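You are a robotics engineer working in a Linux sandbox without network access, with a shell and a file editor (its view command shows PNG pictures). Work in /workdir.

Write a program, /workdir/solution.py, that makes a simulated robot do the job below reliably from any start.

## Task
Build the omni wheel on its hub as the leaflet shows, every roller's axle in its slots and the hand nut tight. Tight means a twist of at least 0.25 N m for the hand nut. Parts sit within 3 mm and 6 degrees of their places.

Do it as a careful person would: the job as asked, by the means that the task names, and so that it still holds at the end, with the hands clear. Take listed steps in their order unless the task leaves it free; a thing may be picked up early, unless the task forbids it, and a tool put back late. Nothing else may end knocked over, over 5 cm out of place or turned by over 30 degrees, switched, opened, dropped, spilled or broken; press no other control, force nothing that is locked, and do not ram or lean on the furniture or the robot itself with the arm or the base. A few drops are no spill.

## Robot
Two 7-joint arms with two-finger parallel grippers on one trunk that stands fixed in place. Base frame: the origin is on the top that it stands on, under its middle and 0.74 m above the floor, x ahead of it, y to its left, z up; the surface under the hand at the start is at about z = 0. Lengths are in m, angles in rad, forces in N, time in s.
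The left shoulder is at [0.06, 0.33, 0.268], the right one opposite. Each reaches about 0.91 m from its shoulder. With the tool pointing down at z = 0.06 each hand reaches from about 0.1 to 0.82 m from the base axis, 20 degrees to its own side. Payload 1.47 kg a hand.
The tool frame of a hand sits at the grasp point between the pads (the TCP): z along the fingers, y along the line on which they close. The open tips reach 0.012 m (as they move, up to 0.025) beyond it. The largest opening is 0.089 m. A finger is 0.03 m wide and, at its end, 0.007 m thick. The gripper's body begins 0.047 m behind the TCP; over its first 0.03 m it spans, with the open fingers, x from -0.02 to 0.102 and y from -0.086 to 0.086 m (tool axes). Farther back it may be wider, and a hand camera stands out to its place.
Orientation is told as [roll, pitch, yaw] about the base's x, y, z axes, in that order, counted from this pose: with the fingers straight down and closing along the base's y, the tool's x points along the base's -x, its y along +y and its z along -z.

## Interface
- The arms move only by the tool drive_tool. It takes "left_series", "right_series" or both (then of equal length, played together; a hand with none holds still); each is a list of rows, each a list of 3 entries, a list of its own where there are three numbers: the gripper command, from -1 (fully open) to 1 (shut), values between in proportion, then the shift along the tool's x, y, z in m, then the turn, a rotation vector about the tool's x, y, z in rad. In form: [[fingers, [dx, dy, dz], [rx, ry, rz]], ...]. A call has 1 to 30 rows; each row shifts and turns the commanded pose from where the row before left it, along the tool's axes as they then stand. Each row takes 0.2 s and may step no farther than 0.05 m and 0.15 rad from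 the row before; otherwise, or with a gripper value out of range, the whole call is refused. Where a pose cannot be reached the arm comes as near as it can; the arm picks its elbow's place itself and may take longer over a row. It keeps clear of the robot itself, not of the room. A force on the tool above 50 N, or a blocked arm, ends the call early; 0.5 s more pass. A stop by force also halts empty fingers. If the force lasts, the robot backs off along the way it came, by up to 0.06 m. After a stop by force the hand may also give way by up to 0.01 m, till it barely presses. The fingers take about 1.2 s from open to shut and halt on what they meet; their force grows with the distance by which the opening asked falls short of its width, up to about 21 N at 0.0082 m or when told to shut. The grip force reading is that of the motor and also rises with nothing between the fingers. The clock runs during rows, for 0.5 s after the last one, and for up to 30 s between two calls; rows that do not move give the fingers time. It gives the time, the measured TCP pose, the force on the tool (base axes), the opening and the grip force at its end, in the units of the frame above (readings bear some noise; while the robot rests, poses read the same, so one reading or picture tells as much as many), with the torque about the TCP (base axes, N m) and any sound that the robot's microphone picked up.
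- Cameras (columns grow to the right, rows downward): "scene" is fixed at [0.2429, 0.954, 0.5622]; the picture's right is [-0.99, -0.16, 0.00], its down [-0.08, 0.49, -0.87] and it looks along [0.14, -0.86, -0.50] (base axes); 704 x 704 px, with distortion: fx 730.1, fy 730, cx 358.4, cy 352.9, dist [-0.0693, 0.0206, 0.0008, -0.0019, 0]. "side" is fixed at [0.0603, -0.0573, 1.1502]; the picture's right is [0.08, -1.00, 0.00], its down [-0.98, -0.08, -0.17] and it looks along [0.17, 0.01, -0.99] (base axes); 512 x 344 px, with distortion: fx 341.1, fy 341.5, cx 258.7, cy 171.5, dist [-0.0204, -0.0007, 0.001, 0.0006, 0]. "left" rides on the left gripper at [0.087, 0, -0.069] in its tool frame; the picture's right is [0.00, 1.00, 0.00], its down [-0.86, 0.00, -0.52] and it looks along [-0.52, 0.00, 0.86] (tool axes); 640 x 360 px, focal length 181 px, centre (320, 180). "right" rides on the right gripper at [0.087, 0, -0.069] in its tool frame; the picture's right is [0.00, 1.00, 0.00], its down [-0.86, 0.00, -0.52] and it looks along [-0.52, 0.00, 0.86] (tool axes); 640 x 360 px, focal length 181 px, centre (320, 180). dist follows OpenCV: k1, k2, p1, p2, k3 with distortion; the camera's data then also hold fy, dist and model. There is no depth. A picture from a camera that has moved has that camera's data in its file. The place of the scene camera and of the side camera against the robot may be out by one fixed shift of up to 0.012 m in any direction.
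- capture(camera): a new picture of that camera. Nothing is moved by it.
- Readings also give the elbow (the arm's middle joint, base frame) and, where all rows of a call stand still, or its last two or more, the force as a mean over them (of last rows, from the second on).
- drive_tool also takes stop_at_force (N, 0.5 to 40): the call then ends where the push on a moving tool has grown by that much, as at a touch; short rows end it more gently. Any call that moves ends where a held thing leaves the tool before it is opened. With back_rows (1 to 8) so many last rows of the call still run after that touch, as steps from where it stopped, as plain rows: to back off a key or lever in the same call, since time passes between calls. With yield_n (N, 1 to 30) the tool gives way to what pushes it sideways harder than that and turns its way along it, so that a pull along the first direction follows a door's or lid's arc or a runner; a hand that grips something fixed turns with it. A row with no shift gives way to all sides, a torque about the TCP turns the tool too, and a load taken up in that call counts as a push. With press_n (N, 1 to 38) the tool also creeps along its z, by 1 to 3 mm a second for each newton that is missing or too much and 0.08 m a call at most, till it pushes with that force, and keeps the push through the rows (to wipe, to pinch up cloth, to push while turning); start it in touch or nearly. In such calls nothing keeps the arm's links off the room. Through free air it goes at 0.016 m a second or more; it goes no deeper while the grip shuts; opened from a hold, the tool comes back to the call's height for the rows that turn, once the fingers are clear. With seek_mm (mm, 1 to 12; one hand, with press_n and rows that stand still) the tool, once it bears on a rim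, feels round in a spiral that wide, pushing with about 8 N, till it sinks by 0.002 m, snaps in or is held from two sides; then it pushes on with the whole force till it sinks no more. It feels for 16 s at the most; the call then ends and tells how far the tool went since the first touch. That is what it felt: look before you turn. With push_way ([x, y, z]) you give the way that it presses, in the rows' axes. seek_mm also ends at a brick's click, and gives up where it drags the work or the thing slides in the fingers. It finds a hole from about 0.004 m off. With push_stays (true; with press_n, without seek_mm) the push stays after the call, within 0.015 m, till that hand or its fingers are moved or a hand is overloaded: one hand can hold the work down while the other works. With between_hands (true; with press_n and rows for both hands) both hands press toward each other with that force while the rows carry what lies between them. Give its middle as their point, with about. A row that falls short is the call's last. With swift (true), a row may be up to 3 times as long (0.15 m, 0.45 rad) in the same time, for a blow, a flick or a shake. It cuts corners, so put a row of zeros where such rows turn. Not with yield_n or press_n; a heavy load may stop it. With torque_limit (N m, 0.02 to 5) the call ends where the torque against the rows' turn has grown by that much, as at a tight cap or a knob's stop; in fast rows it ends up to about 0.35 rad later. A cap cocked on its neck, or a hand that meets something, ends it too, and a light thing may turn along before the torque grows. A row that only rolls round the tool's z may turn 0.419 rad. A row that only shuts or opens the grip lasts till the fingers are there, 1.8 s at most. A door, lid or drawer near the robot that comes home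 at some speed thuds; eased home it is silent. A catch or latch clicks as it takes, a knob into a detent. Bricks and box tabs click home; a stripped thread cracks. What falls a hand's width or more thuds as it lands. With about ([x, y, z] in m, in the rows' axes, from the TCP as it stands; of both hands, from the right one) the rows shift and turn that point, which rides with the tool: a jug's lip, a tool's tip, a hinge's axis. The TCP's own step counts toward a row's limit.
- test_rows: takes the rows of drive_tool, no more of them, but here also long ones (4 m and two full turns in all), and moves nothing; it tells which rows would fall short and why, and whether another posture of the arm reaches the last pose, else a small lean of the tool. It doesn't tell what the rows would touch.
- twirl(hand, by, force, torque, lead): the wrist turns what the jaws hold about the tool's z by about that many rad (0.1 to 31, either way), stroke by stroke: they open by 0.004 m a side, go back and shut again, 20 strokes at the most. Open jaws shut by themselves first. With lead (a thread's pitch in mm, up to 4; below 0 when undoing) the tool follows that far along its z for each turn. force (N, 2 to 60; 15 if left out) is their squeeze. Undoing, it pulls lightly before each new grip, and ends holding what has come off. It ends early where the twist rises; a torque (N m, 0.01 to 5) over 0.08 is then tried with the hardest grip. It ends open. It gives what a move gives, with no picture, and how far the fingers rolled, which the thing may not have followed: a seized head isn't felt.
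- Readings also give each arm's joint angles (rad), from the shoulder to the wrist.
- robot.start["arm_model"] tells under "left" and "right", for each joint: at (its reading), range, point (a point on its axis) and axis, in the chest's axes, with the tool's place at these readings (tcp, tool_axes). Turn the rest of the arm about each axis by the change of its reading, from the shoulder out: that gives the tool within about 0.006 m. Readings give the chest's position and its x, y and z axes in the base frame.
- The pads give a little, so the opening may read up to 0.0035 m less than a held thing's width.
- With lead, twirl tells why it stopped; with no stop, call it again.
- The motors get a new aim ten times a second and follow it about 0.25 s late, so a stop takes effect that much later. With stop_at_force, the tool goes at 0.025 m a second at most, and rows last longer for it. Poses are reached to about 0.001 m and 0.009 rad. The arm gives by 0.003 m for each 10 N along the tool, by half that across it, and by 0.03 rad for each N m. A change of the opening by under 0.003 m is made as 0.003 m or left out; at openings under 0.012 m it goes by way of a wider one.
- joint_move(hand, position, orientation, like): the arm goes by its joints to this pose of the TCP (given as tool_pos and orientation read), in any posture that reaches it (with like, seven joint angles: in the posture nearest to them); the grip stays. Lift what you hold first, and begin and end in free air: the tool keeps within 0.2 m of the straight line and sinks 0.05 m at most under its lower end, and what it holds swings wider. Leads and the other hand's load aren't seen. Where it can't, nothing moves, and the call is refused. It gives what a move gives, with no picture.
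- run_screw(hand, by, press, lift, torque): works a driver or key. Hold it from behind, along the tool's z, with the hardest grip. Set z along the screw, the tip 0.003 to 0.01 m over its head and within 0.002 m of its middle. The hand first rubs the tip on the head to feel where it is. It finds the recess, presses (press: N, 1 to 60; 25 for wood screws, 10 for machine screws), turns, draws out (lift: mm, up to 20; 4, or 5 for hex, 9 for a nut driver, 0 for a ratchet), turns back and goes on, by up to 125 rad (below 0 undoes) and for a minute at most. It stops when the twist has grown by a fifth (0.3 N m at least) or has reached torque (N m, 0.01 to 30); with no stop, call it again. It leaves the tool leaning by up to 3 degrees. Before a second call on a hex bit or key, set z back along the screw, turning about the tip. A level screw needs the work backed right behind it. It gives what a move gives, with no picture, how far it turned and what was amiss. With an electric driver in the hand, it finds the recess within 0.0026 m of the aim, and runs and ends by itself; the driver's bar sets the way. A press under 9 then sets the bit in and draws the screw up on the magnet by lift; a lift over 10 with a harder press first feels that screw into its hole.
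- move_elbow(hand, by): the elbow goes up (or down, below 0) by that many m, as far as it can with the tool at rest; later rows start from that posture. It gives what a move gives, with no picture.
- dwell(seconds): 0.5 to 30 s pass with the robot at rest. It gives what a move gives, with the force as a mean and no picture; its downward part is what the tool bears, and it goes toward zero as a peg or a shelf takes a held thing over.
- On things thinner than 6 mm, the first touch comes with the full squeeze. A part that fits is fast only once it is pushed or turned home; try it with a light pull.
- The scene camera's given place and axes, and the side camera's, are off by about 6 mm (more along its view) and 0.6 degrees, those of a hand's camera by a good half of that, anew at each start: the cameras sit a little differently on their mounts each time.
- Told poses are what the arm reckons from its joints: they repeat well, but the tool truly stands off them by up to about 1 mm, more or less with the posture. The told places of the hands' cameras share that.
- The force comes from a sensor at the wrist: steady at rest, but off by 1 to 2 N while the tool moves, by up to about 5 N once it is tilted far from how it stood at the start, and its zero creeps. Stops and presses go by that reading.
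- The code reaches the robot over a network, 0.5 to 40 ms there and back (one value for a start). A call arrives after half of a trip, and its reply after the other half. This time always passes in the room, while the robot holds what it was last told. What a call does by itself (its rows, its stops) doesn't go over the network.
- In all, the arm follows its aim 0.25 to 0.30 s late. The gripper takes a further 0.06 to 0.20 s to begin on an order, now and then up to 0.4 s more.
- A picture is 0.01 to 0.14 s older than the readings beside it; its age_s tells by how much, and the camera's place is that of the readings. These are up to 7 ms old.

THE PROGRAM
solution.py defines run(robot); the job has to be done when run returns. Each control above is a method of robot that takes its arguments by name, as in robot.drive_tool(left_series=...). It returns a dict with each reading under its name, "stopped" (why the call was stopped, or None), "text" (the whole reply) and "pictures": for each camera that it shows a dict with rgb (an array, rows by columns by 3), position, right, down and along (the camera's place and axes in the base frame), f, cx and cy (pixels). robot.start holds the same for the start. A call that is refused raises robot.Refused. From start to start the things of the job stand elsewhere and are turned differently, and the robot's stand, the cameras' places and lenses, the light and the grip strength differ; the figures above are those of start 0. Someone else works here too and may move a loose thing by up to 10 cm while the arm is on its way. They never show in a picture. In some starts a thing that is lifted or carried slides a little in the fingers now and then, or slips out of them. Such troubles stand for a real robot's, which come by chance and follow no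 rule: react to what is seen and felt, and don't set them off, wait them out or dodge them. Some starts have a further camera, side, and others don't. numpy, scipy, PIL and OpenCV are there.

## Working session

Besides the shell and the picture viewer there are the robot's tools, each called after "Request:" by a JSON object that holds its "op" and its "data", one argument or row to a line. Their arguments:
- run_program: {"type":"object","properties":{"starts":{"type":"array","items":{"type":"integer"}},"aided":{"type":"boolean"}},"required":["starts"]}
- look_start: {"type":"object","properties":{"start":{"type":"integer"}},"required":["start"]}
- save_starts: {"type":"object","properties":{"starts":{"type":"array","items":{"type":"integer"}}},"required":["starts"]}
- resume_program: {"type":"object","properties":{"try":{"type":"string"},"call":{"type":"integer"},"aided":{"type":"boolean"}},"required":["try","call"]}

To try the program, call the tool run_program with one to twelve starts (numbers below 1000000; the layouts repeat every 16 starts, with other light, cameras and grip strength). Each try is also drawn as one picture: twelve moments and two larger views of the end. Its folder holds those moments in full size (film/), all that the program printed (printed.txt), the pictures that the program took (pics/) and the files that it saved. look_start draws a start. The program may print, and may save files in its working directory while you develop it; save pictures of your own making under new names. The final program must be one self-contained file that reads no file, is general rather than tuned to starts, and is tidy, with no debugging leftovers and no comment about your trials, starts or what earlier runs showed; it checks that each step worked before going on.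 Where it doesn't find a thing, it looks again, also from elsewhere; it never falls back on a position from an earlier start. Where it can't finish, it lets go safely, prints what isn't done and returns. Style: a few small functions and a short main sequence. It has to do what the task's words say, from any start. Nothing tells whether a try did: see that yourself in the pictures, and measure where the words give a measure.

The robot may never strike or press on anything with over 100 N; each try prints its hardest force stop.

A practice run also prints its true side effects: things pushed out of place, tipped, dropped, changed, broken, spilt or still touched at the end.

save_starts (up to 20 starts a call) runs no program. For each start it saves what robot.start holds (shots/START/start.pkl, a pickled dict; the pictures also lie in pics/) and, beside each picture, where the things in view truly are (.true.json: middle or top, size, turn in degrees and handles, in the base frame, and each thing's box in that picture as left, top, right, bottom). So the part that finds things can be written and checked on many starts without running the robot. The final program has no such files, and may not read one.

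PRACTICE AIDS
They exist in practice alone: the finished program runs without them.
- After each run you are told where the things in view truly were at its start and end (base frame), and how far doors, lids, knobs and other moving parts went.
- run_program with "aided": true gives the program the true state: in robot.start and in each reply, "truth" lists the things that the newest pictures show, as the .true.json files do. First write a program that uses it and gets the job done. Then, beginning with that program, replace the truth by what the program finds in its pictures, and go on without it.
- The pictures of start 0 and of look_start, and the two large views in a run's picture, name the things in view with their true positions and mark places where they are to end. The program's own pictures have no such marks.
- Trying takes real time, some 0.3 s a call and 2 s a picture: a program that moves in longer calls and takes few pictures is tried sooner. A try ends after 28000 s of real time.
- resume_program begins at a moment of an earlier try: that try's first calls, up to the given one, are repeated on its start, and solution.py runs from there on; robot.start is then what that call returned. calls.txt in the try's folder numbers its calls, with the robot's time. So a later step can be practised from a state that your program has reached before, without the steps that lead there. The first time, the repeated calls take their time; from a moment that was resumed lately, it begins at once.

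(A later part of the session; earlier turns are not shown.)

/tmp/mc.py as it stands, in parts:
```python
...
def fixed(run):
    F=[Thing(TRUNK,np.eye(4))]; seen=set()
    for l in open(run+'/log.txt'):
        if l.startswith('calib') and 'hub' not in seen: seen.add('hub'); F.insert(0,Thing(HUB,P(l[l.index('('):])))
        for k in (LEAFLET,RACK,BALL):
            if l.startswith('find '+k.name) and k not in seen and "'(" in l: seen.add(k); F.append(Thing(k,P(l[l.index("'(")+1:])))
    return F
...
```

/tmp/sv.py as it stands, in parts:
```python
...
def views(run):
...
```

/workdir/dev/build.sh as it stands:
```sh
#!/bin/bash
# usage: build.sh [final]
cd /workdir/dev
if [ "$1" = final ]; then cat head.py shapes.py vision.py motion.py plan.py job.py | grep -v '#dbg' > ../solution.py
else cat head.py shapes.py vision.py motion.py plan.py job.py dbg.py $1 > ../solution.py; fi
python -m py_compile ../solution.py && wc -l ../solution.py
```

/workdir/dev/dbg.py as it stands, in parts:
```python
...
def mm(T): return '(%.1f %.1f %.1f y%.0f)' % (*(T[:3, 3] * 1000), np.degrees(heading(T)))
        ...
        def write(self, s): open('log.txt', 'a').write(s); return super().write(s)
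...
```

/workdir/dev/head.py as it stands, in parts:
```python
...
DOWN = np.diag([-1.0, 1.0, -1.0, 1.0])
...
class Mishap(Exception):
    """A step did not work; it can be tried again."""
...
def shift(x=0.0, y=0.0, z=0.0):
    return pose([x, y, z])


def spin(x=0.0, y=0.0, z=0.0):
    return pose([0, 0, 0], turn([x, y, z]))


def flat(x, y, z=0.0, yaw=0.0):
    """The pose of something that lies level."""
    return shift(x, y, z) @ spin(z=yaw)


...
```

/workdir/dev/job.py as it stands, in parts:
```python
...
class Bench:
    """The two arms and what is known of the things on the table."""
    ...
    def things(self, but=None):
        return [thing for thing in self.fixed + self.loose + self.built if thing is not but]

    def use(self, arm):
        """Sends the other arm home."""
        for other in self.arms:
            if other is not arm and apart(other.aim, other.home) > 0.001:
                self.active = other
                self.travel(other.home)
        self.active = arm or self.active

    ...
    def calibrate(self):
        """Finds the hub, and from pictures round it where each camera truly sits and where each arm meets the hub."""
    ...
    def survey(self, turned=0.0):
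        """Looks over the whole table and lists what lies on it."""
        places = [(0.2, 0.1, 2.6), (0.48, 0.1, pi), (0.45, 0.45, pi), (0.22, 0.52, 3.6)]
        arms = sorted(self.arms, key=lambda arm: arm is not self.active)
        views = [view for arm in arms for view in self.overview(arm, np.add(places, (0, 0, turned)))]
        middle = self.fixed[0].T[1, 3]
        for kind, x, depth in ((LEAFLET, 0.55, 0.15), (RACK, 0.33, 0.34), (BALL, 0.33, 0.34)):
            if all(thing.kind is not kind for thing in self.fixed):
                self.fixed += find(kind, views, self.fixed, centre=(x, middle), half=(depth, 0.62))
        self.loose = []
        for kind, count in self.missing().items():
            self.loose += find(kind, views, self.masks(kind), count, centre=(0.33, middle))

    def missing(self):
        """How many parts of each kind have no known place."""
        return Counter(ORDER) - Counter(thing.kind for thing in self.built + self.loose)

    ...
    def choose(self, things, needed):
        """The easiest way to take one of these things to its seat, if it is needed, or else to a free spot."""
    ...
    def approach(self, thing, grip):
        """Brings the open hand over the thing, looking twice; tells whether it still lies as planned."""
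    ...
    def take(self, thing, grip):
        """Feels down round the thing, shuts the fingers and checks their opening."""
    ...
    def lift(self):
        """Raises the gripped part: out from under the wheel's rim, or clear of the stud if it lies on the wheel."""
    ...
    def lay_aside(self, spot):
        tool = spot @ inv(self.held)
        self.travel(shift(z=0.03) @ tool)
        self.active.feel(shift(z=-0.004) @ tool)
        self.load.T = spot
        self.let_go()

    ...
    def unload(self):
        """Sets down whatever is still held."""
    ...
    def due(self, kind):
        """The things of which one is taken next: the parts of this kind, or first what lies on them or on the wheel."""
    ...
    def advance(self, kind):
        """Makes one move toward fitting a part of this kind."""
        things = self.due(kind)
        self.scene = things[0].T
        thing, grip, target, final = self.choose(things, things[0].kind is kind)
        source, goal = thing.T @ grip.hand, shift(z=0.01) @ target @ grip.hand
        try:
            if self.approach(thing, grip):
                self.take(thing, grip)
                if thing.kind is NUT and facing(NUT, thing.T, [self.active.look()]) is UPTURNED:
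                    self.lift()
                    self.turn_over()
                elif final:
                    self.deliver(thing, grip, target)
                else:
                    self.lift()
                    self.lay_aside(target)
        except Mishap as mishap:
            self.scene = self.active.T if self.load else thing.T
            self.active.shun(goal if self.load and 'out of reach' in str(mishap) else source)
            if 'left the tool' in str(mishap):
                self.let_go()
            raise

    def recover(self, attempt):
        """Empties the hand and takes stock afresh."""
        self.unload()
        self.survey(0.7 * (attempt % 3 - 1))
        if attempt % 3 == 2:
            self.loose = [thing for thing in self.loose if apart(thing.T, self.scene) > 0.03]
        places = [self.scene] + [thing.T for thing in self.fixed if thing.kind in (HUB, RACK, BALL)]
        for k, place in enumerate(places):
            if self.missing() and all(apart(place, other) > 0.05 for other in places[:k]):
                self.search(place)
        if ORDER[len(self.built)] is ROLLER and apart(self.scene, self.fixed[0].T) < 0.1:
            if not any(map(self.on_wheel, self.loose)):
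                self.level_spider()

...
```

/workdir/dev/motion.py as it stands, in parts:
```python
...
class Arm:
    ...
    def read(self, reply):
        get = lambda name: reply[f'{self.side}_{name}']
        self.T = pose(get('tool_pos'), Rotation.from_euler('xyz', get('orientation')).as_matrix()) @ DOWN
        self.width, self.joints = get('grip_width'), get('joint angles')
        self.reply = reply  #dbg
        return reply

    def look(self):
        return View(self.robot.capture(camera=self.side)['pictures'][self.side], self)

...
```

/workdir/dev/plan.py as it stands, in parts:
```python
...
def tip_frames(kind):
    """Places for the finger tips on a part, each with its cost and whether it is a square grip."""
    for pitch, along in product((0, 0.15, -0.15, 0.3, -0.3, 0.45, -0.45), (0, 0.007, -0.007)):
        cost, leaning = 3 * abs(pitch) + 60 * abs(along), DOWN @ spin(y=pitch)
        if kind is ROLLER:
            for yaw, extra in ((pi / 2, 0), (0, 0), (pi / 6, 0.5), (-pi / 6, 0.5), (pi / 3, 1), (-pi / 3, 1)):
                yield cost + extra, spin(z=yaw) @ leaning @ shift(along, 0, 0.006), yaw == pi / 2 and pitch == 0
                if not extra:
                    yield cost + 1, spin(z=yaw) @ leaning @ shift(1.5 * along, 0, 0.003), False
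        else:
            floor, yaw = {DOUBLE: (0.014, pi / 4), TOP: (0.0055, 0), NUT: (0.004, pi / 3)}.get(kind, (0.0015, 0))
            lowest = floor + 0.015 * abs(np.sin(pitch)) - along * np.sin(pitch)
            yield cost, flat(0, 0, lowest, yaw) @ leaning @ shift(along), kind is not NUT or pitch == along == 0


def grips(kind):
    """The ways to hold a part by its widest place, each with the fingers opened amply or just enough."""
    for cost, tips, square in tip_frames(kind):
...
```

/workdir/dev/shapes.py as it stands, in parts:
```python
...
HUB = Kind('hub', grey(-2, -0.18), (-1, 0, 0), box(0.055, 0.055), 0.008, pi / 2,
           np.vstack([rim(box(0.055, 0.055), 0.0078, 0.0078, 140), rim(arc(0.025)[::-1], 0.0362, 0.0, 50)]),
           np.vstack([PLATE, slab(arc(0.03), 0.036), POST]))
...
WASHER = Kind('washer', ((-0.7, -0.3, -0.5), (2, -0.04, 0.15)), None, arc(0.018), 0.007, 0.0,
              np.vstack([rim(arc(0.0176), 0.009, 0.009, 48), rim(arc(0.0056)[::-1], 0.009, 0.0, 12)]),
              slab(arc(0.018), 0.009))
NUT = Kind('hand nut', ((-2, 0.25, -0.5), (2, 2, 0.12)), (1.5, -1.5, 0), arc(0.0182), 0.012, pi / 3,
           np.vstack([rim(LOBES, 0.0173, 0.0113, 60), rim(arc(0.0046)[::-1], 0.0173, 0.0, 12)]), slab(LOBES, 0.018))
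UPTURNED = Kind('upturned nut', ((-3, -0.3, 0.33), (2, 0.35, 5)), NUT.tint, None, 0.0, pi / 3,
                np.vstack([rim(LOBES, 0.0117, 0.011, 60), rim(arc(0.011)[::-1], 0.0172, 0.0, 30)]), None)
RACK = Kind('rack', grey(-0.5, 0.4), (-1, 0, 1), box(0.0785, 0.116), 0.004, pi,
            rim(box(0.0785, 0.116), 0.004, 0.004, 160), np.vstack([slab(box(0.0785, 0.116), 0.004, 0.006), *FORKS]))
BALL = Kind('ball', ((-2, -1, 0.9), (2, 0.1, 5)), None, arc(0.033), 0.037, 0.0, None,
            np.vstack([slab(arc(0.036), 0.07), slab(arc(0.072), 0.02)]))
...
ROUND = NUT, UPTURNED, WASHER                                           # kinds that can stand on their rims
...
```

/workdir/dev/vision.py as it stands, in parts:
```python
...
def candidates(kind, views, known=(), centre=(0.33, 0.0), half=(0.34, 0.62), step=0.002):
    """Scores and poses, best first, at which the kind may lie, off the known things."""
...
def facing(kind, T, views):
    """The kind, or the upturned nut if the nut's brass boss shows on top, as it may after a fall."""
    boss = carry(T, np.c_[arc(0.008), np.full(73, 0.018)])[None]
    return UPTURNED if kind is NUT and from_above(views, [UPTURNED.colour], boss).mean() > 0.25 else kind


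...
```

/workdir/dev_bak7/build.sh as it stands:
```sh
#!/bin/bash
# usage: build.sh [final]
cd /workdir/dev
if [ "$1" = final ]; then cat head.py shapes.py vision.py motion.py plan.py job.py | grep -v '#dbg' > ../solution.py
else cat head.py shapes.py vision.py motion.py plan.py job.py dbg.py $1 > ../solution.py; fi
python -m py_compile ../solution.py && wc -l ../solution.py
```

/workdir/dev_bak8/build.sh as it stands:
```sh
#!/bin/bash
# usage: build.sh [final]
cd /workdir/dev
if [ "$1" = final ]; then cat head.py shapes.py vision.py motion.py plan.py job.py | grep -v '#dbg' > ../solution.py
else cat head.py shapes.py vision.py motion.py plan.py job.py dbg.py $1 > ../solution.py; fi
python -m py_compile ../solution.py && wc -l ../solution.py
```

View /workdir/v/a.png

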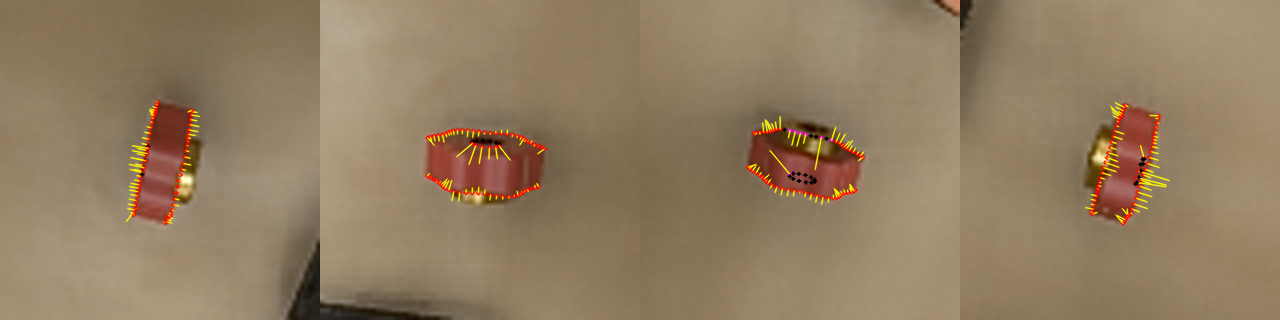

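```bash
cd /workdir && python - <<'E'
def sub(f,a,b):
    s=open(f).read(); assert s.count(a)==1,(f,a,s.count(a)); open(f,'w').write(s.replace(a,b))
sub('dev/plan.py',"""kind is not NUT or pitch == along == 0
""","""kind is not NUT or pitch == along == 0
    if kind in ROUND:       # with the fingers' corners, leaning far enough to lay it down from its rim
        for pitch, yaw in product((0.7, -0.7, 0.9, -0.9), (0, pi / 6)):
            yield 4.0, flat(0, 0, 0.002, yaw) @ DOWN @ spin(y=pitch) @ shift(0.015 * np.sign(pitch)), False
""")
sub('dev/job.py','''        """Looks over the whole table and lists what lies on it."""''','''        """Looks over the whole table and lists what lies on it. Gives the views."""''')
sub('dev/job.py','''count, centre=(0.33, middle))
''','''count, centre=(0.33, middle))
        return views
''')
sub('dev/job.py','''        self.survey(0.7 * (attempt % 3 - 1))
''','''        views = self.survey(0.7 * (attempt % 3 - 1))
''')
sub('dev/job.py','''        places = [self.scene] + [thing.T for thing in self.fixed if thing.kind in (HUB, RACK, BALL)]
''','''        hints = [T for kind in self.missing() for _, T in candidates(kind, views, self.things())[:1]]
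        places = [self.scene, *hints] + [thing.T for thing in self.fixed if thing.kind in (HUB, RACK, BALL)]
''')
sub('dev/job.py',"if thing.kind is NUT and facing(NUT, thing.T, [self.active.look()]) is UPTURNED:","if final and kind is NUT and facing(NUT, thing.T, [self.active.look()]) is UPTURNED:")
E
cat > dev/x9.py <<'E'
# experiment: stand the nut and the washer on their rims, then recover them
def _run(robot):
    rng = np.random.default_rng(int(robot.start['pictures']['left']['rgb'].sum()))
    bench = Bench(robot); bench.use(None); bench.calibrate(); bench.survey()
    global grips
    all_grips = grips
    def height(kind):
        t = [t for t in robot.capture(camera=bench.active.side)['truth'] if kind.name in t['name']]
        return round(t[0]['centre'][2] * 1000) if t else None
    for kind in (NUT, WASHER):
        try:
            thing = next(t for t in bench.loose if t.kind is kind)
            grips = lambda k: [g for g in all_grips(k) if g.cost == 4.0 and (k is WASHER or g.width > .037)]
            for _ in range(3):
                thing, grip, target, final = bench.choose([thing], False)
                if bench.approach(thing, grip): break
            grips = all_grips
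            bench.take(thing, grip); bench.lift(); arm = bench.active
            spots = [(rng.random(), shift(z=.018) @ T @ spin(x=pi / 2) @ shift(z=-.006) @ s) for _, T in bench.spots(thing) for s in [spin(z=k * pi / 6) for k in range(12)]]
            spots = [(c, T) for c, T in spots if abs((T @ grip.hand)[2, 1]) < .05 and (T @ grip.hand)[2, 2] < -.6]
            spot = bench.target(thing, grip.hand, grip.width, spots)
            bench.lay_aside(spot); h0 = height(kind)
            bench.loose.remove(thing); bench.scene = bench.fixed[0].T
            print('R', kind.name, 'stood', h0, mm(spot))
            for attempt in range(1, 4):
                try:
                    bench.recover(attempt)
                    for _ in range(3):
                        thing, grip, target, final = bench.choose(bench.due(kind), False)
                        if bench.approach(thing, grip): break
                    else: raise Mishap('kept moving')
                    bench.take(thing, grip); bench.lift(); bench.lay_aside(target)
                    print('R laid', attempt, height(kind)); break
                except Mishap as e: print('R  mishap', str(e)[:60])
        except (Mishap, robot.Refused, TypeError) as e:
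            grips = all_grips; print('R setup failed', kind.name, str(e)[:60]); bench.unload()
    bench.use(None)
E
dev/build.sh x9.py
```

```text
1356 ../solution.py
```

Request:
{"op": "run_program", "data": {
  "starts": [1,2,5,7,10,14],
  "aided": true
}}

```text
start 1: the program crashed; ended at 119 s after 108 calls; force stops 0; side effects: wh nut is still touched; picture: runs/038_start1/film.png
truly, at the start (base frame, m): lower spider middle [0.137, -0.046, 0.005], turned 56.0 degrees; double spider middle [0.435, -0.002, 0.013], turned -55.0 degrees; top spider middle [0.398, 0.209, 0.008], turned -32.0 degrees; wheel roller middle [0.211, -0.264, 0.014], turned 49.0 degrees; wheel roller middle [0.19, -0.346, 0.014], turned 21.0 degrees; wheel roller middle [0.322, -0.614, 0.014], turned -32.0 degrees; wheel roller middle [0.476, -0.454, 0.014], turned -1.0 degrees; wheel roller middle [0.379, -0.258, 0.016], turned -163.0 degrees; wheel roller middle [0.532, -0.381, 0.014], turned 7.0 degrees; wheel roller middle [0.209, -0.18, 0.014], turned 168.0 degrees; wheel roller middle [0.305, -0.33, 0.018], turned -118.0 degrees; thick washer middle [0.541, -0.256, 0.005], turned -179.0 degrees; hand nut middle [0.449, -0.208, 0.009], turned 116.0 degrees; wheel hub middle [0.295, -0.15, 0.062], turned -90.0 degrees; wheel leaflet middle [0.7, -0.11, 0.133], turned -91.0 degrees; tennis ball middle [0.178, 0.149, 0.037], turned 63.0 degrees
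truly, at the end (base frame, m): lower spider middle [0.137, -0.046, 0.005], turned 56.0 degrees; double spider middle [0.435, -0.002, 0.013], turned -55.0 degrees; top spider middle [0.398, 0.209, 0.008], turned -32.0 degrees; wheel roller middle [0.211, -0.264, 0.014], turned 49.0 degrees; wheel roller middle [0.19, -0.346, 0.014], turned 21.0 degrees; wheel roller middle [0.322, -0.614, 0.014], turned -32.0 degrees; wheel roller middle [0.476, -0.454, 0.014], turned -1.0 degrees; wheel roller middle [0.379, -0.258, 0.016], turned -163.0 degrees; wheel roller middle [0.532, -0.381, 0.014], turned 7.0 degrees; wheel roller middle [0.209, -0.18, 0.014], turned 168.0 degrees; wheel roller middle [0.305, -0.33, 0.018], turned -118.0 degrees; thick washer middle [0.541, -0.256, 0.005], turned -179.0 degrees; hand nut middle [0.448, -0.208, 0.038], turned 116.0 degrees; wheel hub middle [0.295, -0.15, 0.062], turned -90.0 degrees; wheel leaflet middle [0.7, -0.11, 0.133], turned -91.0 degrees; tennis ball middle [0.178, 0.149, 0.037], turned 63.0 degrees
Traceback (most recent call last):
  File "solution.py", line 1316, in run
    with contextlib.redirect_stdout(out): _run(robot)
                                          ~~~~^^^^^^^
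  File "solution.py", line 1341, in _run
    bench.lay_aside(spot); h0 = height(kind)
    ~~~~~~~~~~~~~~~^^^^^^
  File "solution.py", line 1057, in lay_aside
    tool = spot @ inv(self.held)
           ~~~~~^~~~~~~~~~~~~~~~
ValueError: matmul: Input operand 0 does not have enough dimensions (has 0, gufunc core with signature (n?,k),(k,m?)->(n?,m?) requires 1)

start 2: the program crashed; ended at 113 s after 105 calls; force stops 0; side effects: wh nut is still touched; picture: runs/038_start2/film.png
truly, at the start (base frame, m): lower spider middle [0.128, 0.158, 0.005], turned 141.0 degrees; double spider middle [0.414, 0.159, 0.013], turned -99.0 degrees; top spider middle [0.439, 0.414, 0.008], turned -99.0 degrees; wheel roller middle [0.195, -0.11, 0.014], turned 55.0 degrees; wheel roller middle [0.114, -0.229, 0.014], turned 125.0 degrees; wheel roller middle [0.543, -0.255, 0.014], turned -99.0 degrees; wheel roller middle [0.4, -0.283, 0.018], turned 171.0 degrees; wheel roller middle [0.239, -0.037, 0.014], turned 120.0 degrees; wheel roller middle [0.246, -0.379, 0.014], turned -122.0 degrees; wheel roller middle [0.561, -0.052, 0.014], turned -157.0 degrees; wheel roller middle [0.352, -0.02, 0.014], turned -82.0 degrees; thick washer middle [0.42, 0.034, 0.005], turned 166.0 degrees; hand nut middle [0.551, 0.199, 0.009], turned -36.0 degrees; wheel hub middle [0.295, 0.05, 0.062], turned -90.0 degrees; tennis ball middle [0.289, 0.367, 0.037], turned 112.0 degrees; small green dish middle [0.289, 0.367, 0.01], turned -68.0 degrees
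truly, at the end (base frame, m): lower spider middle [0.128, 0.158, 0.005], turned 141.0 degrees; double spider middle [0.414, 0.159, 0.013], turned -99.0 degrees; top spider middle [0.439, 0.414, 0.008], turned -99.0 degrees; wheel roller middle [0.195, -0.11, 0.014], turned 55.0 degrees; wheel roller middle [0.114, -0.229, 0.014], turned 125.0 degrees; wheel roller middle [0.543, -0.255, 0.014], turned -99.0 degrees; wheel roller middle [0.4, -0.283, 0.018], turned 171.0 degrees; wheel roller middle [0.239, -0.037, 0.014], turned 120.0 degrees; wheel roller middle [0.246, -0.379, 0.014], turned -122.0 degrees; wheel roller middle [0.561, -0.052, 0.014], turned -157.0 degrees; wheel roller middle [0.352, -0.02, 0.014], turned -82.0 degrees; thick washer middle [0.42, 0.034, 0.005], turned 166.0 degrees; hand nut middle [0.551, 0.199, 0.039], turned -36.0 degrees; wheel leaflet middle [0.71, -0.006, 0.133], turned -90.0 degrees; wheel hub middle [0.295, 0.05, 0.062], turned -90.0 degrees; tennis ball middle [0.289, 0.367, 0.037], turned 112.0 degrees
Traceback (most recent call last):
  File "solution.py", line 1316, in run
    with contextlib.redirect_stdout(out): _run(robot)
                                          ~~~~^^^^^^^
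  File "solution.py", line 1341, in _run
    bench.lay_aside(spot); h0 = height(kind)
    ~~~~~~~~~~~~~~~^^^^^^
  File "solution.py", line 1057, in lay_aside
    tool = spot @ inv(self.held)
           ~~~~~^~~~~~~~~~~~~~~~
ValueError: matmul: Input operand 0 does not have enough dimensions (has 0, gufunc core with signature (n?,k),(k,m?)->(n?,m?) requires 1)

start 5: the program crashed; ended at 116 s after 106 calls; force stops 0; side effects: wh nut is still touched; picture: runs/038_start5/film.png
truly, at the start (base frame, m): lower spider middle [0.213, 0.176, 0.005], turned 145.0 degrees; double spider middle [0.445, 0.164, 0.013], turned -175.0 degrees; top spider middle [0.433, 0.332, 0.008], turned 144.0 degrees; wheel roller middle [0.396, 0.051, 0.014], turned 173.0 degrees; wheel roller middle [0.461, -0.177, 0.015], turned -90.0 degrees; wheel roller middle [0.28, -0.377, 0.014], turned -166.0 degrees; wheel roller middle [0.177, -0.268, 0.014], turned -172.0 degrees; wheel roller middle [0.466, 0.048, 0.014], turned -139.0 degrees; wheel roller middle [0.464, -0.365, 0.014], turned -60.0 degrees; wheel roller middle [0.198, -0.06, 0.014], turned -136.0 degrees; wheel roller middle [0.363, -0.183, 0.018], turned 174.0 degrees; thick washer middle [0.502, -0.258, 0.005], turned 121.0 degrees; hand nut middle [0.505, -0.065, 0.009], turned -23.0 degrees; wheel hub middle [0.295, 0.05, 0.062], turned -90.0 degrees; wheel leaflet middle [0.678, 0.065, 0.133], turned -91.0 degrees; tennis ball middle [0.255, 0.336, 0.037], turned 93.0 degrees
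truly, at the end (base frame, m): lower spider middle [0.213, 0.176, 0.005], turned 145.0 degrees; double spider middle [0.445, 0.164, 0.013], turned -175.0 degrees; top spider middle [0.433, 0.332, 0.008], turned 144.0 degrees; wheel roller middle [0.396, 0.051, 0.014], turned 173.0 degrees; wheel roller middle [0.461, -0.177, 0.015], turned -90.0 degrees; wheel roller middle [0.28, -0.377, 0.014], turned -166.0 degrees; wheel roller middle [0.177, -0.268, 0.014], turned -172.0 degrees; wheel roller middle [0.466, 0.048, 0.014], turned -139.0 degrees; wheel roller middle [0.464, -0.365, 0.014], turned -60.0 degrees; wheel roller middle [0.198, -0.06, 0.014], turned -136.0 degrees; wheel roller middle [0.363, -0.183, 0.018], turned 174.0 degrees; thick washer middle [0.502, -0.258, 0.005], turned 121.0 degrees; hand nut middle [0.504, -0.064, 0.038], turned -23.0 degrees; wheel leaflet middle [0.678, 0.065, 0.133], turned -91.0 degrees; wheel hub middle [0.295, 0.05, 0.062], turned -90.0 degrees
Traceback (most recent call last):
  File "solution.py", line 1316, in run
    with contextlib.redirect_stdout(out): _run(robot)
                                          ~~~~^^^^^^^
  File "solution.py", line 1341, in _run
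    bench.lay_aside(spot); h0 = height(kind)
    ~~~~~~~~~~~~~~~^^^^^^
  File "solution.py", line 1057, in lay_aside
    tool = spot @ inv(self.held)
           ~~~~~^~~~~~~~~~~~~~~~
ValueError: matmul: Input operand 0 does not have enough dimensions (has 0, gufunc core with signature (n?,k),(k,m?)->(n?,m?) requires 1)

start 7: the program crashed; ended at 113 s after 106 calls; force stops 0; side effects: wh nut is still touched; picture: runs/038_start7/film.png
truly, at the start (base frame, m): lower spider middle [0.222, 0.222, 0.005], turned 69.0 degrees; double spider middle [0.383, 0.219, 0.013], turned -84.0 degrees; top spider middle [0.523, 0.445, 0.008], turned 70.0 degrees; wheel roller middle [0.405, -0.306, 0.017], turned -166.0 degrees; wheel roller middle [0.151, 0.002, 0.014], turned -45.0 degrees; wheel roller middle [0.179, -0.244, 0.014], turned 129.0 degrees; wheel roller middle [0.537, -0.118, 0.014], turned -94.0 degrees; wheel roller middle [0.426, 0.052, 0.014], turned -25.0 degrees; wheel roller middle [0.145, -0.154, 0.014], turned 172.0 degrees; wheel roller middle [0.562, -0.302, 0.014], turned 48.0 degrees; wheel roller middle [0.418, -0.371, 0.014], turned -76.0 degrees; thick washer middle [0.559, -0.219, 0.005], turned 6.0 degrees; hand nut middle [0.499, 0.027, 0.009], turned 86.0 degrees; wheel hub middle [0.295, 0.05, 0.062], turned -90.0 degrees; wheel leaflet middle [0.69, 0.088, 0.133], turned -91.0 degrees
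truly, at the end (base frame, m): lower spider middle [0.222, 0.222, 0.005], turned 69.0 degrees; double spider middle [0.383, 0.219, 0.013], turned -84.0 degrees; top spider middle [0.523, 0.445, 0.008], turned 70.0 degrees; wheel roller middle [0.405, -0.306, 0.017], turned -166.0 degrees; wheel roller middle [0.151, 0.002, 0.014], turned -45.0 degrees; wheel roller middle [0.179, -0.244, 0.014], turned 129.0 degrees; wheel roller middle [0.537, -0.118, 0.014], turned -94.0 degrees; wheel roller middle [0.426, 0.052, 0.014], turned -25.0 degrees; wheel roller middle [0.145, -0.154, 0.014], turned 172.0 degrees; wheel roller middle [0.562, -0.302, 0.014], turned 48.0 degrees; wheel roller middle [0.418, -0.371, 0.014], turned -76.0 degrees; thick washer middle [0.559, -0.219, 0.005], turned 6.0 degrees; hand nut middle [0.498, 0.028, 0.038], turned 86.0 degrees; wheel leaflet middle [0.69, 0.088, 0.133], turned -91.0 degrees; wheel hub middle [0.295, 0.05, 0.062], turned -90.0 degrees; tennis ball middle [0.231, 0.388, 0.037], turned 97.0 degrees
Traceback (most recent call last):
  File "solution.py", line 1316, in run
    with contextlib.redirect_stdout(out): _run(robot)
                                          ~~~~^^^^^^^
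  File "solution.py", line 1341, in _run
    bench.lay_aside(spot); h0 = height(kind)
    ~~~~~~~~~~~~~~~^^^^^^
  File "solution.py", line 1057, in lay_aside
    tool = spot @ inv(self.held)
           ~~~~~^~~~~~~~~~~~~~~~
ValueError: matmul: Input operand 0 does not have enough dimensions (has 0, gufunc core with signature (n?,k),(k,m?)->(n?,m?) requires 1)

start 10: the program crashed; ended at 125 s after 123 calls; force stops 0; side effects: wh nut is still touched; picture: runs/038_start10/film.png
truly, at the start (base frame, m): lower spider middle [0.192, 0.171, 0.005], turned -100.0 degrees; double spider middle [0.443, 0.123, 0.013], turned -103.0 degrees; top spider middle [0.412, 0.411, 0.008], turned 161.0 degrees; wheel roller middle [0.231, -0.056, 0.014], turned 99.0 degrees; wheel roller middle [0.17, 0.012, 0.014], turned -58.0 degrees; wheel roller middle [0.408, -0.4, 0.014], turned -82.0 degrees; wheel roller middle [0.314, -0.353, 0.014], turned -150.0 degrees; wheel roller middle [0.218, -0.128, 0.014], turned 77.0 degrees; wheel roller middle [0.444, 0.0, 0.014], turned -92.0 degrees; wheel roller middle [0.544, -0.181, 0.014], turned 153.0 degrees; wheel roller middle [0.145, -0.193, 0.014], turned 29.0 degrees; thick washer middle [0.314, 0.131, 0.005], turned -84.0 degrees; hand nut middle [0.52, -0.017, 0.009], turned 36.0 degrees; wheel hub middle [0.295, 0.05, 0.062], turned -90.0 degrees; wheel leaflet middle [0.696, 0.049, 0.133], turned -89.0 degrees
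truly, at the end (base frame, m): lower spider middle [0.192, 0.171, 0.005], turned -100.0 degrees; double spider middle [0.443, 0.123, 0.013], turned -103.0 degrees; top spider middle [0.412, 0.411, 0.008], turned 161.0 degrees; wheel roller middle [0.231, -0.056, 0.014], turned 99.0 degrees; wheel roller middle [0.17, 0.012, 0.014], turned -58.0 degrees; wheel roller middle [0.408, -0.4, 0.014], turned -82.0 degrees; wheel roller middle [0.314, -0.353, 0.014], turned -150.0 degrees; wheel roller middle [0.218, -0.128, 0.014], turned 77.0 degrees; wheel roller middle [0.444, 0.0, 0.014], turned -92.0 degrees; wheel roller middle [0.544, -0.181, 0.014], turned 153.0 degrees; wheel roller middle [0.145, -0.193, 0.014], turned 29.0 degrees; thick washer middle [0.314, 0.131, 0.005], turned -84.0 degrees; hand nut middle [0.484, -0.088, 0.039], turned 27.0 degrees; wheel hub middle [0.295, 0.05, 0.062], turned -90.0 degrees; wheel leaflet middle [0.696, 0.049, 0.133], turned -89.0 degrees
Traceback (most recent call last):
  File "solution.py", line 1316, in run
    with contextlib.redirect_stdout(out): _run(robot)
                                          ~~~~^^^^^^^
  File "solution.py", line 1341, in _run
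    bench.lay_aside(spot); h0 = height(kind)
    ~~~~~~~~~~~~~~~^^^^^^
  File "solution.py", line 1057, in lay_aside
    tool = spot @ inv(self.held)
           ~~~~~^~~~~~~~~~~~~~~~
ValueError: matmul: Input operand 0 does not have enough dimensions (has 0, gufunc core with signature (n?,k),(k,m?)->(n?,m?) requires 1)

start 14: the program crashed; ended at 118 s after 108 calls; force stops 0; side effects: wh nut is still touched; picture: runs/038_start14/film.png
truly, at the start (base frame, m): lower spider middle [0.284, 0.244, 0.005], turned 16.0 degrees; double spider middle [0.459, 0.248, 0.013], turned -103.0 degrees; top spider middle [0.455, 0.441, 0.008], turned -36.0 degrees; wheel roller middle [0.29, -0.007, 0.015], turned -19.0 degrees; wheel roller middle [0.156, 0.088, 0.014], turned -95.0 degrees; wheel roller middle [0.223, -0.112, 0.014], turned -71.0 degrees; wheel roller middle [0.363, -0.022, 0.018], turned 77.0 degrees; wheel roller middle [0.474, 0.114, 0.014], turned 162.0 degrees; wheel roller middle [0.505, -0.078, 0.014], turned 103.0 degrees; wheel roller middle [0.123, -0.229, 0.014], turned -5.0 degrees; wheel roller middle [0.463, -0.21, 0.014], turned -10.0 degrees; thick washer middle [0.502, 0.037, 0.005], turned 101.0 degrees; hand nut middle [0.393, 0.054, 0.009], turned 154.0 degrees; wheel hub middle [0.295, 0.1, 0.062], turned -90.0 degrees; wheel leaflet middle [0.676, 0.063, 0.133], turned -88.0 degrees
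truly, at the end (base frame, m): lower spider middle [0.284, 0.244, 0.005], turned 16.0 degrees; double spider middle [0.459, 0.248, 0.013], turned -103.0 degrees; top spider middle [0.455, 0.441, 0.008], turned -36.0 degrees; wheel roller middle [0.29, -0.007, 0.015], turned -19.0 degrees; wheel roller middle [0.156, 0.088, 0.014], turned -95.0 degrees; wheel roller middle [0.223, -0.112, 0.014], turned -71.0 degrees; wheel roller middle [0.363, -0.022, 0.018], turned 77.0 degrees; wheel roller middle [0.474, 0.114, 0.014], turned 162.0 degrees; wheel roller middle [0.505, -0.078, 0.014], turned 103.0 degrees; wheel roller middle [0.123, -0.229, 0.014], turned -5.0 degrees; wheel roller middle [0.463, -0.21, 0.014], turned -10.0 degrees; thick washer middle [0.502, 0.037, 0.005], turned 101.0 degrees; hand nut middle [0.393, 0.054, 0.039], turned 154.0 degrees; wheel hub middle [0.295, 0.1, 0.062], turned -90.0 degrees; wheel leaflet middle [0.676, 0.063, 0.133], turned -88.0 degrees; tennis ball middle [0.188, 0.436, 0.037], turned 76.0 degrees
swing refused (297.5 -142.3 190.0 y64) [ 0.53 -1.1   0.19  5.37  0.63 -0.3   0.  ]
Traceback (most recent call last):
  File "solution.py", line 1316, in run
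    with contextlib.redirect_stdout(out): _run(robot)
                                          ~~~~^^^^^^^
  File "solution.py", line 1341, in _run
    bench.lay_aside(spot); h0 = height(kind)
    ~~~~~~~~~~~~~~~^^^^^^
  File "solution.py", line 1057, in lay_aside
    tool = spot @ inv(self.held)
           ~~~~~^~~~~~~~~~~~~~~~
ValueError: matmul: Input operand 0 does not have enough dimensions (has 0, gufunc core with signature (n?,k),(k,m?)->(n?,m?) requires 1)
```

```bash
cd /workdir && python - <<'E'
def sub(f,a,b):
    s=open(f).read(); assert s.count(a)==1,(f,a,s.count(a)); open(f,'w').write(s.replace(a,b))
sub('dev/plan.py',"""        for pitch, yaw in product((0.7, -0.7, 0.9, -0.9), (0, pi / 6)):
            yield 4.0, flat(0, 0, 0.002, yaw) @ DOWN @ spin(y=pitch) @ shift(0.015 * np.sign(pitch)), False
""","""        for yaw in (0, pi / 6):
            yield 4.0, flat(0, 0, 0.002, yaw) @ DOWN @ spin(y=0.9) @ shift(0.015), False
""")
sub('dev/x9.py',"(Mishap, robot.Refused, TypeError)","(Mishap, robot.Refused, TypeError, ValueError)")
E
dev/build.sh x9.py
```

```text
1356 ../solution.py
```

Request:
{"op": "run_program", "data": {
  "starts": [1,2,7,14],
  "aided": true
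}}

```text
start 1: the program crashed; ended at 153 s after 149 calls; force stops 0; side effects: none; picture: runs/039_start1/film.png
truly, at the start (base frame, m): lower spider middle [0.137, -0.046, 0.005], turned 56.0 degrees; double spider middle [0.435, -0.002, 0.013], turned -55.0 degrees; top spider middle [0.398, 0.209, 0.008], turned -32.0 degrees; wheel roller middle [0.211, -0.264, 0.014], turned 49.0 degrees; wheel roller middle [0.19, -0.346, 0.014], turned 21.0 degrees; wheel roller middle [0.322, -0.614, 0.014], turned -32.0 degrees; wheel roller middle [0.476, -0.454, 0.014], turned -1.0 degrees; wheel roller middle [0.379, -0.258, 0.016], turned -163.0 degrees; wheel roller middle [0.532, -0.381, 0.014], turned 7.0 degrees; wheel roller middle [0.209, -0.18, 0.014], turned 168.0 degrees; wheel roller middle [0.305, -0.33, 0.018], turned -118.0 degrees; thick washer middle [0.541, -0.256, 0.005], turned -179.0 degrees; hand nut middle [0.449, -0.208, 0.009], turned 116.0 degrees; wheel hub middle [0.295, -0.15, 0.062], turned -90.0 degrees; wheel leaflet middle [0.7, -0.11, 0.133], turned -91.0 degrees; tennis ball middle [0.178, 0.149, 0.037], turned 63.0 degrees
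truly, at the end (base frame, m): lower spider middle [0.137, -0.046, 0.005], turned 56.0 degrees; double spider middle [0.435, -0.002, 0.013], turned -55.0 degrees; top spider middle [0.398, 0.209, 0.008], turned -32.0 degrees; wheel roller middle [0.211, -0.264, 0.014], turned 49.0 degrees; wheel roller middle [0.19, -0.346, 0.014], turned 21.0 degrees; wheel roller middle [0.322, -0.614, 0.014], turned -32.0 degrees; wheel roller middle [0.476, -0.454, 0.014], turned -1.0 degrees; wheel roller middle [0.379, -0.258, 0.016], turned -163.0 degrees; wheel roller middle [0.532, -0.381, 0.014], turned 7.0 degrees; wheel roller middle [0.209, -0.18, 0.014], turned 168.0 degrees; wheel roller middle [0.305, -0.33, 0.018], turned -118.0 degrees; thick washer middle [0.541, -0.256, 0.005], turned -179.0 degrees; hand nut middle [0.303, -0.022, 0.017], turned -120.0 degrees; wheel hub middle [0.295, -0.15, 0.062], turned -90.0 degrees; wheel leaflet middle [0.7, -0.11, 0.133], turned -91.0 degrees; tennis ball middle [0.178, 0.149, 0.037], turned 63.0 degrees
R hand nut stood 17 (294.8 -17.0 18.0 y60)
R  mishap left hand out of reach, approached as far as the arm can
R  mishap left hand out of reach, approached as far as the arm can
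R  mishap left hand out of reach, approached as far as the arm can
R setup failed washer left hand out of reach, approached as far as the arm can
Traceback (most recent call last):
  File "solution.py", line 1316, in run
    with contextlib.redirect_stdout(out): _run(robot)
                                          ~~~~^^^^^^^
  File "solution.py", line 1356, in _run
    bench.use(None)
    ~~~~~~~~~^^^^^^
  File "solution.py", line 804, in use
    self.travel(other.home)
    ~~~~~~~~~~~^^^^^^^^^^^^
  File "solution.py", line 817, in travel
    arm.move(raised(arm.aim, height + 0.03))
    ~~~~~~~~^^^^^^^^^^^^^^^^^^^^^^^^^^^^^^^^
  File "solution.py", line 648, in move
    self.follow(line(self.aim, goal, step))
    ~~~~~~~~~~~^^^^^^^^^^^^^^^^^^^^^^^^^^^^
  File "solution.py", line 645, in follow
    raise Mishap(stopped)
<run_path>.Mishap: left hand out of reach, approached as far as the arm can

start 2: the program ran to its end; ended at 531 s after 466 calls; force stops 0; side effects: none; picture: runs/039_start2/film.png
truly, at the start (base frame, m): lower spider middle [0.128, 0.158, 0.005], turned 141.0 degrees; double spider middle [0.414, 0.159, 0.013], turned -99.0 degrees; top spider middle [0.439, 0.414, 0.008], turned -99.0 degrees; wheel roller middle [0.195, -0.11, 0.014], turned 55.0 degrees; wheel roller middle [0.114, -0.229, 0.014], turned 125.0 degrees; wheel roller middle [0.543, -0.255, 0.014], turned -99.0 degrees; wheel roller middle [0.4, -0.283, 0.018], turned 171.0 degrees; wheel roller middle [0.239, -0.037, 0.014], turned 120.0 degrees; wheel roller middle [0.246, -0.379, 0.014], turned -122.0 degrees; wheel roller middle [0.561, -0.052, 0.014], turned -157.0 degrees; wheel roller middle [0.352, -0.02, 0.014], turned -82.0 degrees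; thick washer middle [0.42, 0.034, 0.005], turned 166.0 degrees; hand nut middle [0.551, 0.199, 0.009], turned -36.0 degrees; wheel hub middle [0.295, 0.05, 0.062], turned -90.0 degrees; tennis ball middle [0.289, 0.367, 0.037], turned 112.0 degrees; small green dish middle [0.289, 0.367, 0.01], turned -68.0 degrees
truly, at the end (base frame, m): lower spider middle [0.128, 0.158, 0.005], turned 141.0 degrees; double spider middle [0.414, 0.159, 0.013], turned -99.0 degrees; top spider middle [0.439, 0.414, 0.008], turned -99.0 degrees; wheel roller middle [0.195, -0.11, 0.014], turned 55.0 degrees; wheel roller middle [0.114, -0.229, 0.014], turned 125.0 degrees; wheel roller middle [0.543, -0.255, 0.014], turned -99.0 degrees; wheel roller middle [0.4, -0.283, 0.018], turned 171.0 degrees; wheel roller middle [0.239, -0.037, 0.014], turned 120.0 degrees; wheel roller middle [0.246, -0.379, 0.014], turned -122.0 degrees; wheel roller middle [0.561, -0.052, 0.014], turned -157.0 degrees; wheel roller middle [0.352, -0.02, 0.014], turned -82.0 degrees; thick washer middle [0.441, 0.0, 0.017], turned 0.0 degrees; hand nut middle [0.163, 0.018, 0.017], turned 60.0 degrees; tennis ball middle [0.289, 0.367, 0.037], turned 112.0 degrees; small green dish middle [0.289, 0.367, 0.01], turned -68.0 degrees
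R hand nut stood 17 (154.8 23.0 18.0 y60)
R  mishap it is not where it was
R  mishap there is no way to take it
R  mishap there is no way to take it
R washer stood 17 (440.0 6.0 18.0 y45)
R  mishap there is no way to take it
R  mishap it is not where it was
R  mishap there is no way to take it

start 7: the program crashed; ended at 146 s after 152 calls; force stops 0; side effects: none; picture: runs/039_start7/film.png
truly, at the start (base frame, m): lower spider middle [0.222, 0.222, 0.005], turned 69.0 degrees; double spider middle [0.383, 0.219, 0.013], turned -84.0 degrees; top spider middle [0.523, 0.445, 0.008], turned 70.0 degrees; wheel roller middle [0.405, -0.306, 0.017], turned -166.0 degrees; wheel roller middle [0.151, 0.002, 0.014], turned -45.0 degrees; wheel roller middle [0.179, -0.244, 0.014], turned 129.0 degrees; wheel roller middle [0.537, -0.118, 0.014], turned -94.0 degrees; wheel roller middle [0.426, 0.052, 0.014], turned -25.0 degrees; wheel roller middle [0.145, -0.154, 0.014], turned 172.0 degrees; wheel roller middle [0.562, -0.302, 0.014], turned 48.0 degrees; wheel roller middle [0.418, -0.371, 0.014], turned -76.0 degrees; thick washer middle [0.559, -0.219, 0.005], turned 6.0 degrees; hand nut middle [0.499, 0.027, 0.009], turned 86.0 degrees; wheel hub middle [0.295, 0.05, 0.062], turned -90.0 degrees; wheel leaflet middle [0.69, 0.088, 0.133], turned -91.0 degrees
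truly, at the end (base frame, m): lower spider middle [0.222, 0.222, 0.005], turned 69.0 degrees; double spider middle [0.383, 0.219, 0.013], turned -84.0 degrees; top spider middle [0.523, 0.445, 0.008], turned 70.0 degrees; wheel roller middle [0.405, -0.306, 0.017], turned -166.0 degrees; wheel roller middle [0.151, 0.002, 0.014], turned -45.0 degrees; wheel roller middle [0.179, -0.244, 0.014], turned 129.0 degrees; wheel roller middle [0.537, -0.118, 0.014], turned -94.0 degrees; wheel roller middle [0.426, 0.052, 0.014], turned -25.0 degrees; wheel roller middle [0.145, -0.154, 0.014], turned 172.0 degrees; wheel roller middle [0.562, -0.302, 0.014], turned 48.0 degrees; wheel roller middle [0.418, -0.371, 0.014], turned -76.0 degrees; thick washer middle [0.216, -0.078, 0.017], turned 1.0 degrees; hand nut middle [0.499, 0.027, 0.009], turned 86.0 degrees; wheel hub middle [0.295, 0.05, 0.062], turned -90.0 degrees
swing refused (716.1 349.9 330.0 y-124) [ 0.66  0.03  0.33  0.95 -0.75  0.5   0.  ]
R setup failed hand nut left hand out of reach, approached as far as the arm can
R washer stood 17 (220.0 -74.0 18.0 y45)
R  mishap left hand out of reach, approached as far as the arm can
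R  mishap left hand out of reach, approached as far as the arm can
R  mishap left hand out of reach, approached as far as the arm can
Traceback (most recent call last):
  File "solution.py", line 1316, in run
    with contextlib.redirect_stdout(out): _run(robot)
                                          ~~~~^^^^^^^
  File "solution.py", line 1356, in _run
    bench.use(None)
    ~~~~~~~~~^^^^^^
  File "solution.py", line 804, in use
    self.travel(other.home)
    ~~~~~~~~~~~^^^^^^^^^^^^
  File "solution.py", line 817, in travel
    arm.move(raised(arm.aim, height + 0.03))
    ~~~~~~~~^^^^^^^^^^^^^^^^^^^^^^^^^^^^^^^^
  File "solution.py", line 648, in move
    self.follow(line(self.aim, goal, step))
    ~~~~~~~~~~~^^^^^^^^^^^^^^^^^^^^^^^^^^^^
  File "solution.py", line 645, in follow
    raise Mishap(stopped)
<run_path>.Mishap: left hand out of reach, approached as far as the arm can

start 14: the program ran to its end; ended at 525 s after 453 calls; force stops 0; side effects: none; picture: runs/039_start14/film.png
truly, at the start (base frame, m): lower spider middle [0.284, 0.244, 0.005], turned 16.0 degrees; double spider middle [0.459, 0.248, 0.013], turned -103.0 degrees; top spider middle [0.455, 0.441, 0.008], turned -36.0 degrees; wheel roller middle [0.29, -0.007, 0.015], turned -19.0 degrees; wheel roller middle [0.156, 0.088, 0.014], turned -95.0 degrees; wheel roller middle [0.223, -0.112, 0.014], turned -71.0 degrees; wheel roller middle [0.363, -0.022, 0.018], turned 77.0 degrees; wheel roller middle [0.474, 0.114, 0.014], turned 162.0 degrees; wheel roller middle [0.505, -0.078, 0.014], turned 103.0 degrees; wheel roller middle [0.123, -0.229, 0.014], turned -5.0 degrees; wheel roller middle [0.463, -0.21, 0.014], turned -10.0 degrees; thick washer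 middle [0.502, 0.037, 0.005], turned 101.0 degrees; hand nut middle [0.393, 0.054, 0.009], turned 154.0 degrees; wheel hub middle [0.295, 0.1, 0.062], turned -90.0 degrees; wheel leaflet middle [0.676, 0.063, 0.133], turned -88.0 degrees
truly, at the end (base frame, m): lower spider middle [0.284, 0.244, 0.005], turned 16.0 degrees; double spider middle [0.459, 0.248, 0.013], turned -103.0 degrees; top spider middle [0.455, 0.441, 0.008], turned -36.0 degrees; wheel roller middle [0.29, -0.007, 0.015], turned -19.0 degrees; wheel roller middle [0.156, 0.088, 0.014], turned -95.0 degrees; wheel roller middle [0.223, -0.112, 0.014], turned -71.0 degrees; wheel roller middle [0.363, -0.022, 0.018], turned 77.0 degrees; wheel roller middle [0.474, 0.114, 0.014], turned 162.0 degrees; wheel roller middle [0.505, -0.078, 0.014], turned 103.0 degrees; wheel roller middle [0.123, -0.229, 0.014], turned -5.0 degrees; wheel roller middle [0.463, -0.21, 0.014], turned -10.0 degrees; thick washer middle [0.5, 0.001, 0.017], turned 0.0 degrees; hand nut middle [0.203, -0.019, 0.017], turned -60.0 degrees; tennis ball middle [0.188, 0.436, 0.037], turned 76.0 degrees; small green dish middle [0.188, 0.436, 0.01], turned -104.0 degrees
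R hand nut stood 17 (194.8 -23.0 18.0 y120)
R  mishap there is no way to take it
R  mishap there is no way to take it
R  mishap there is no way to take it
R washer stood 17 (500.0 6.0 18.0 y45)
R  mishap there is no way to take it
R  mishap there is no way to take it
R  mishap there is no way to take it
```

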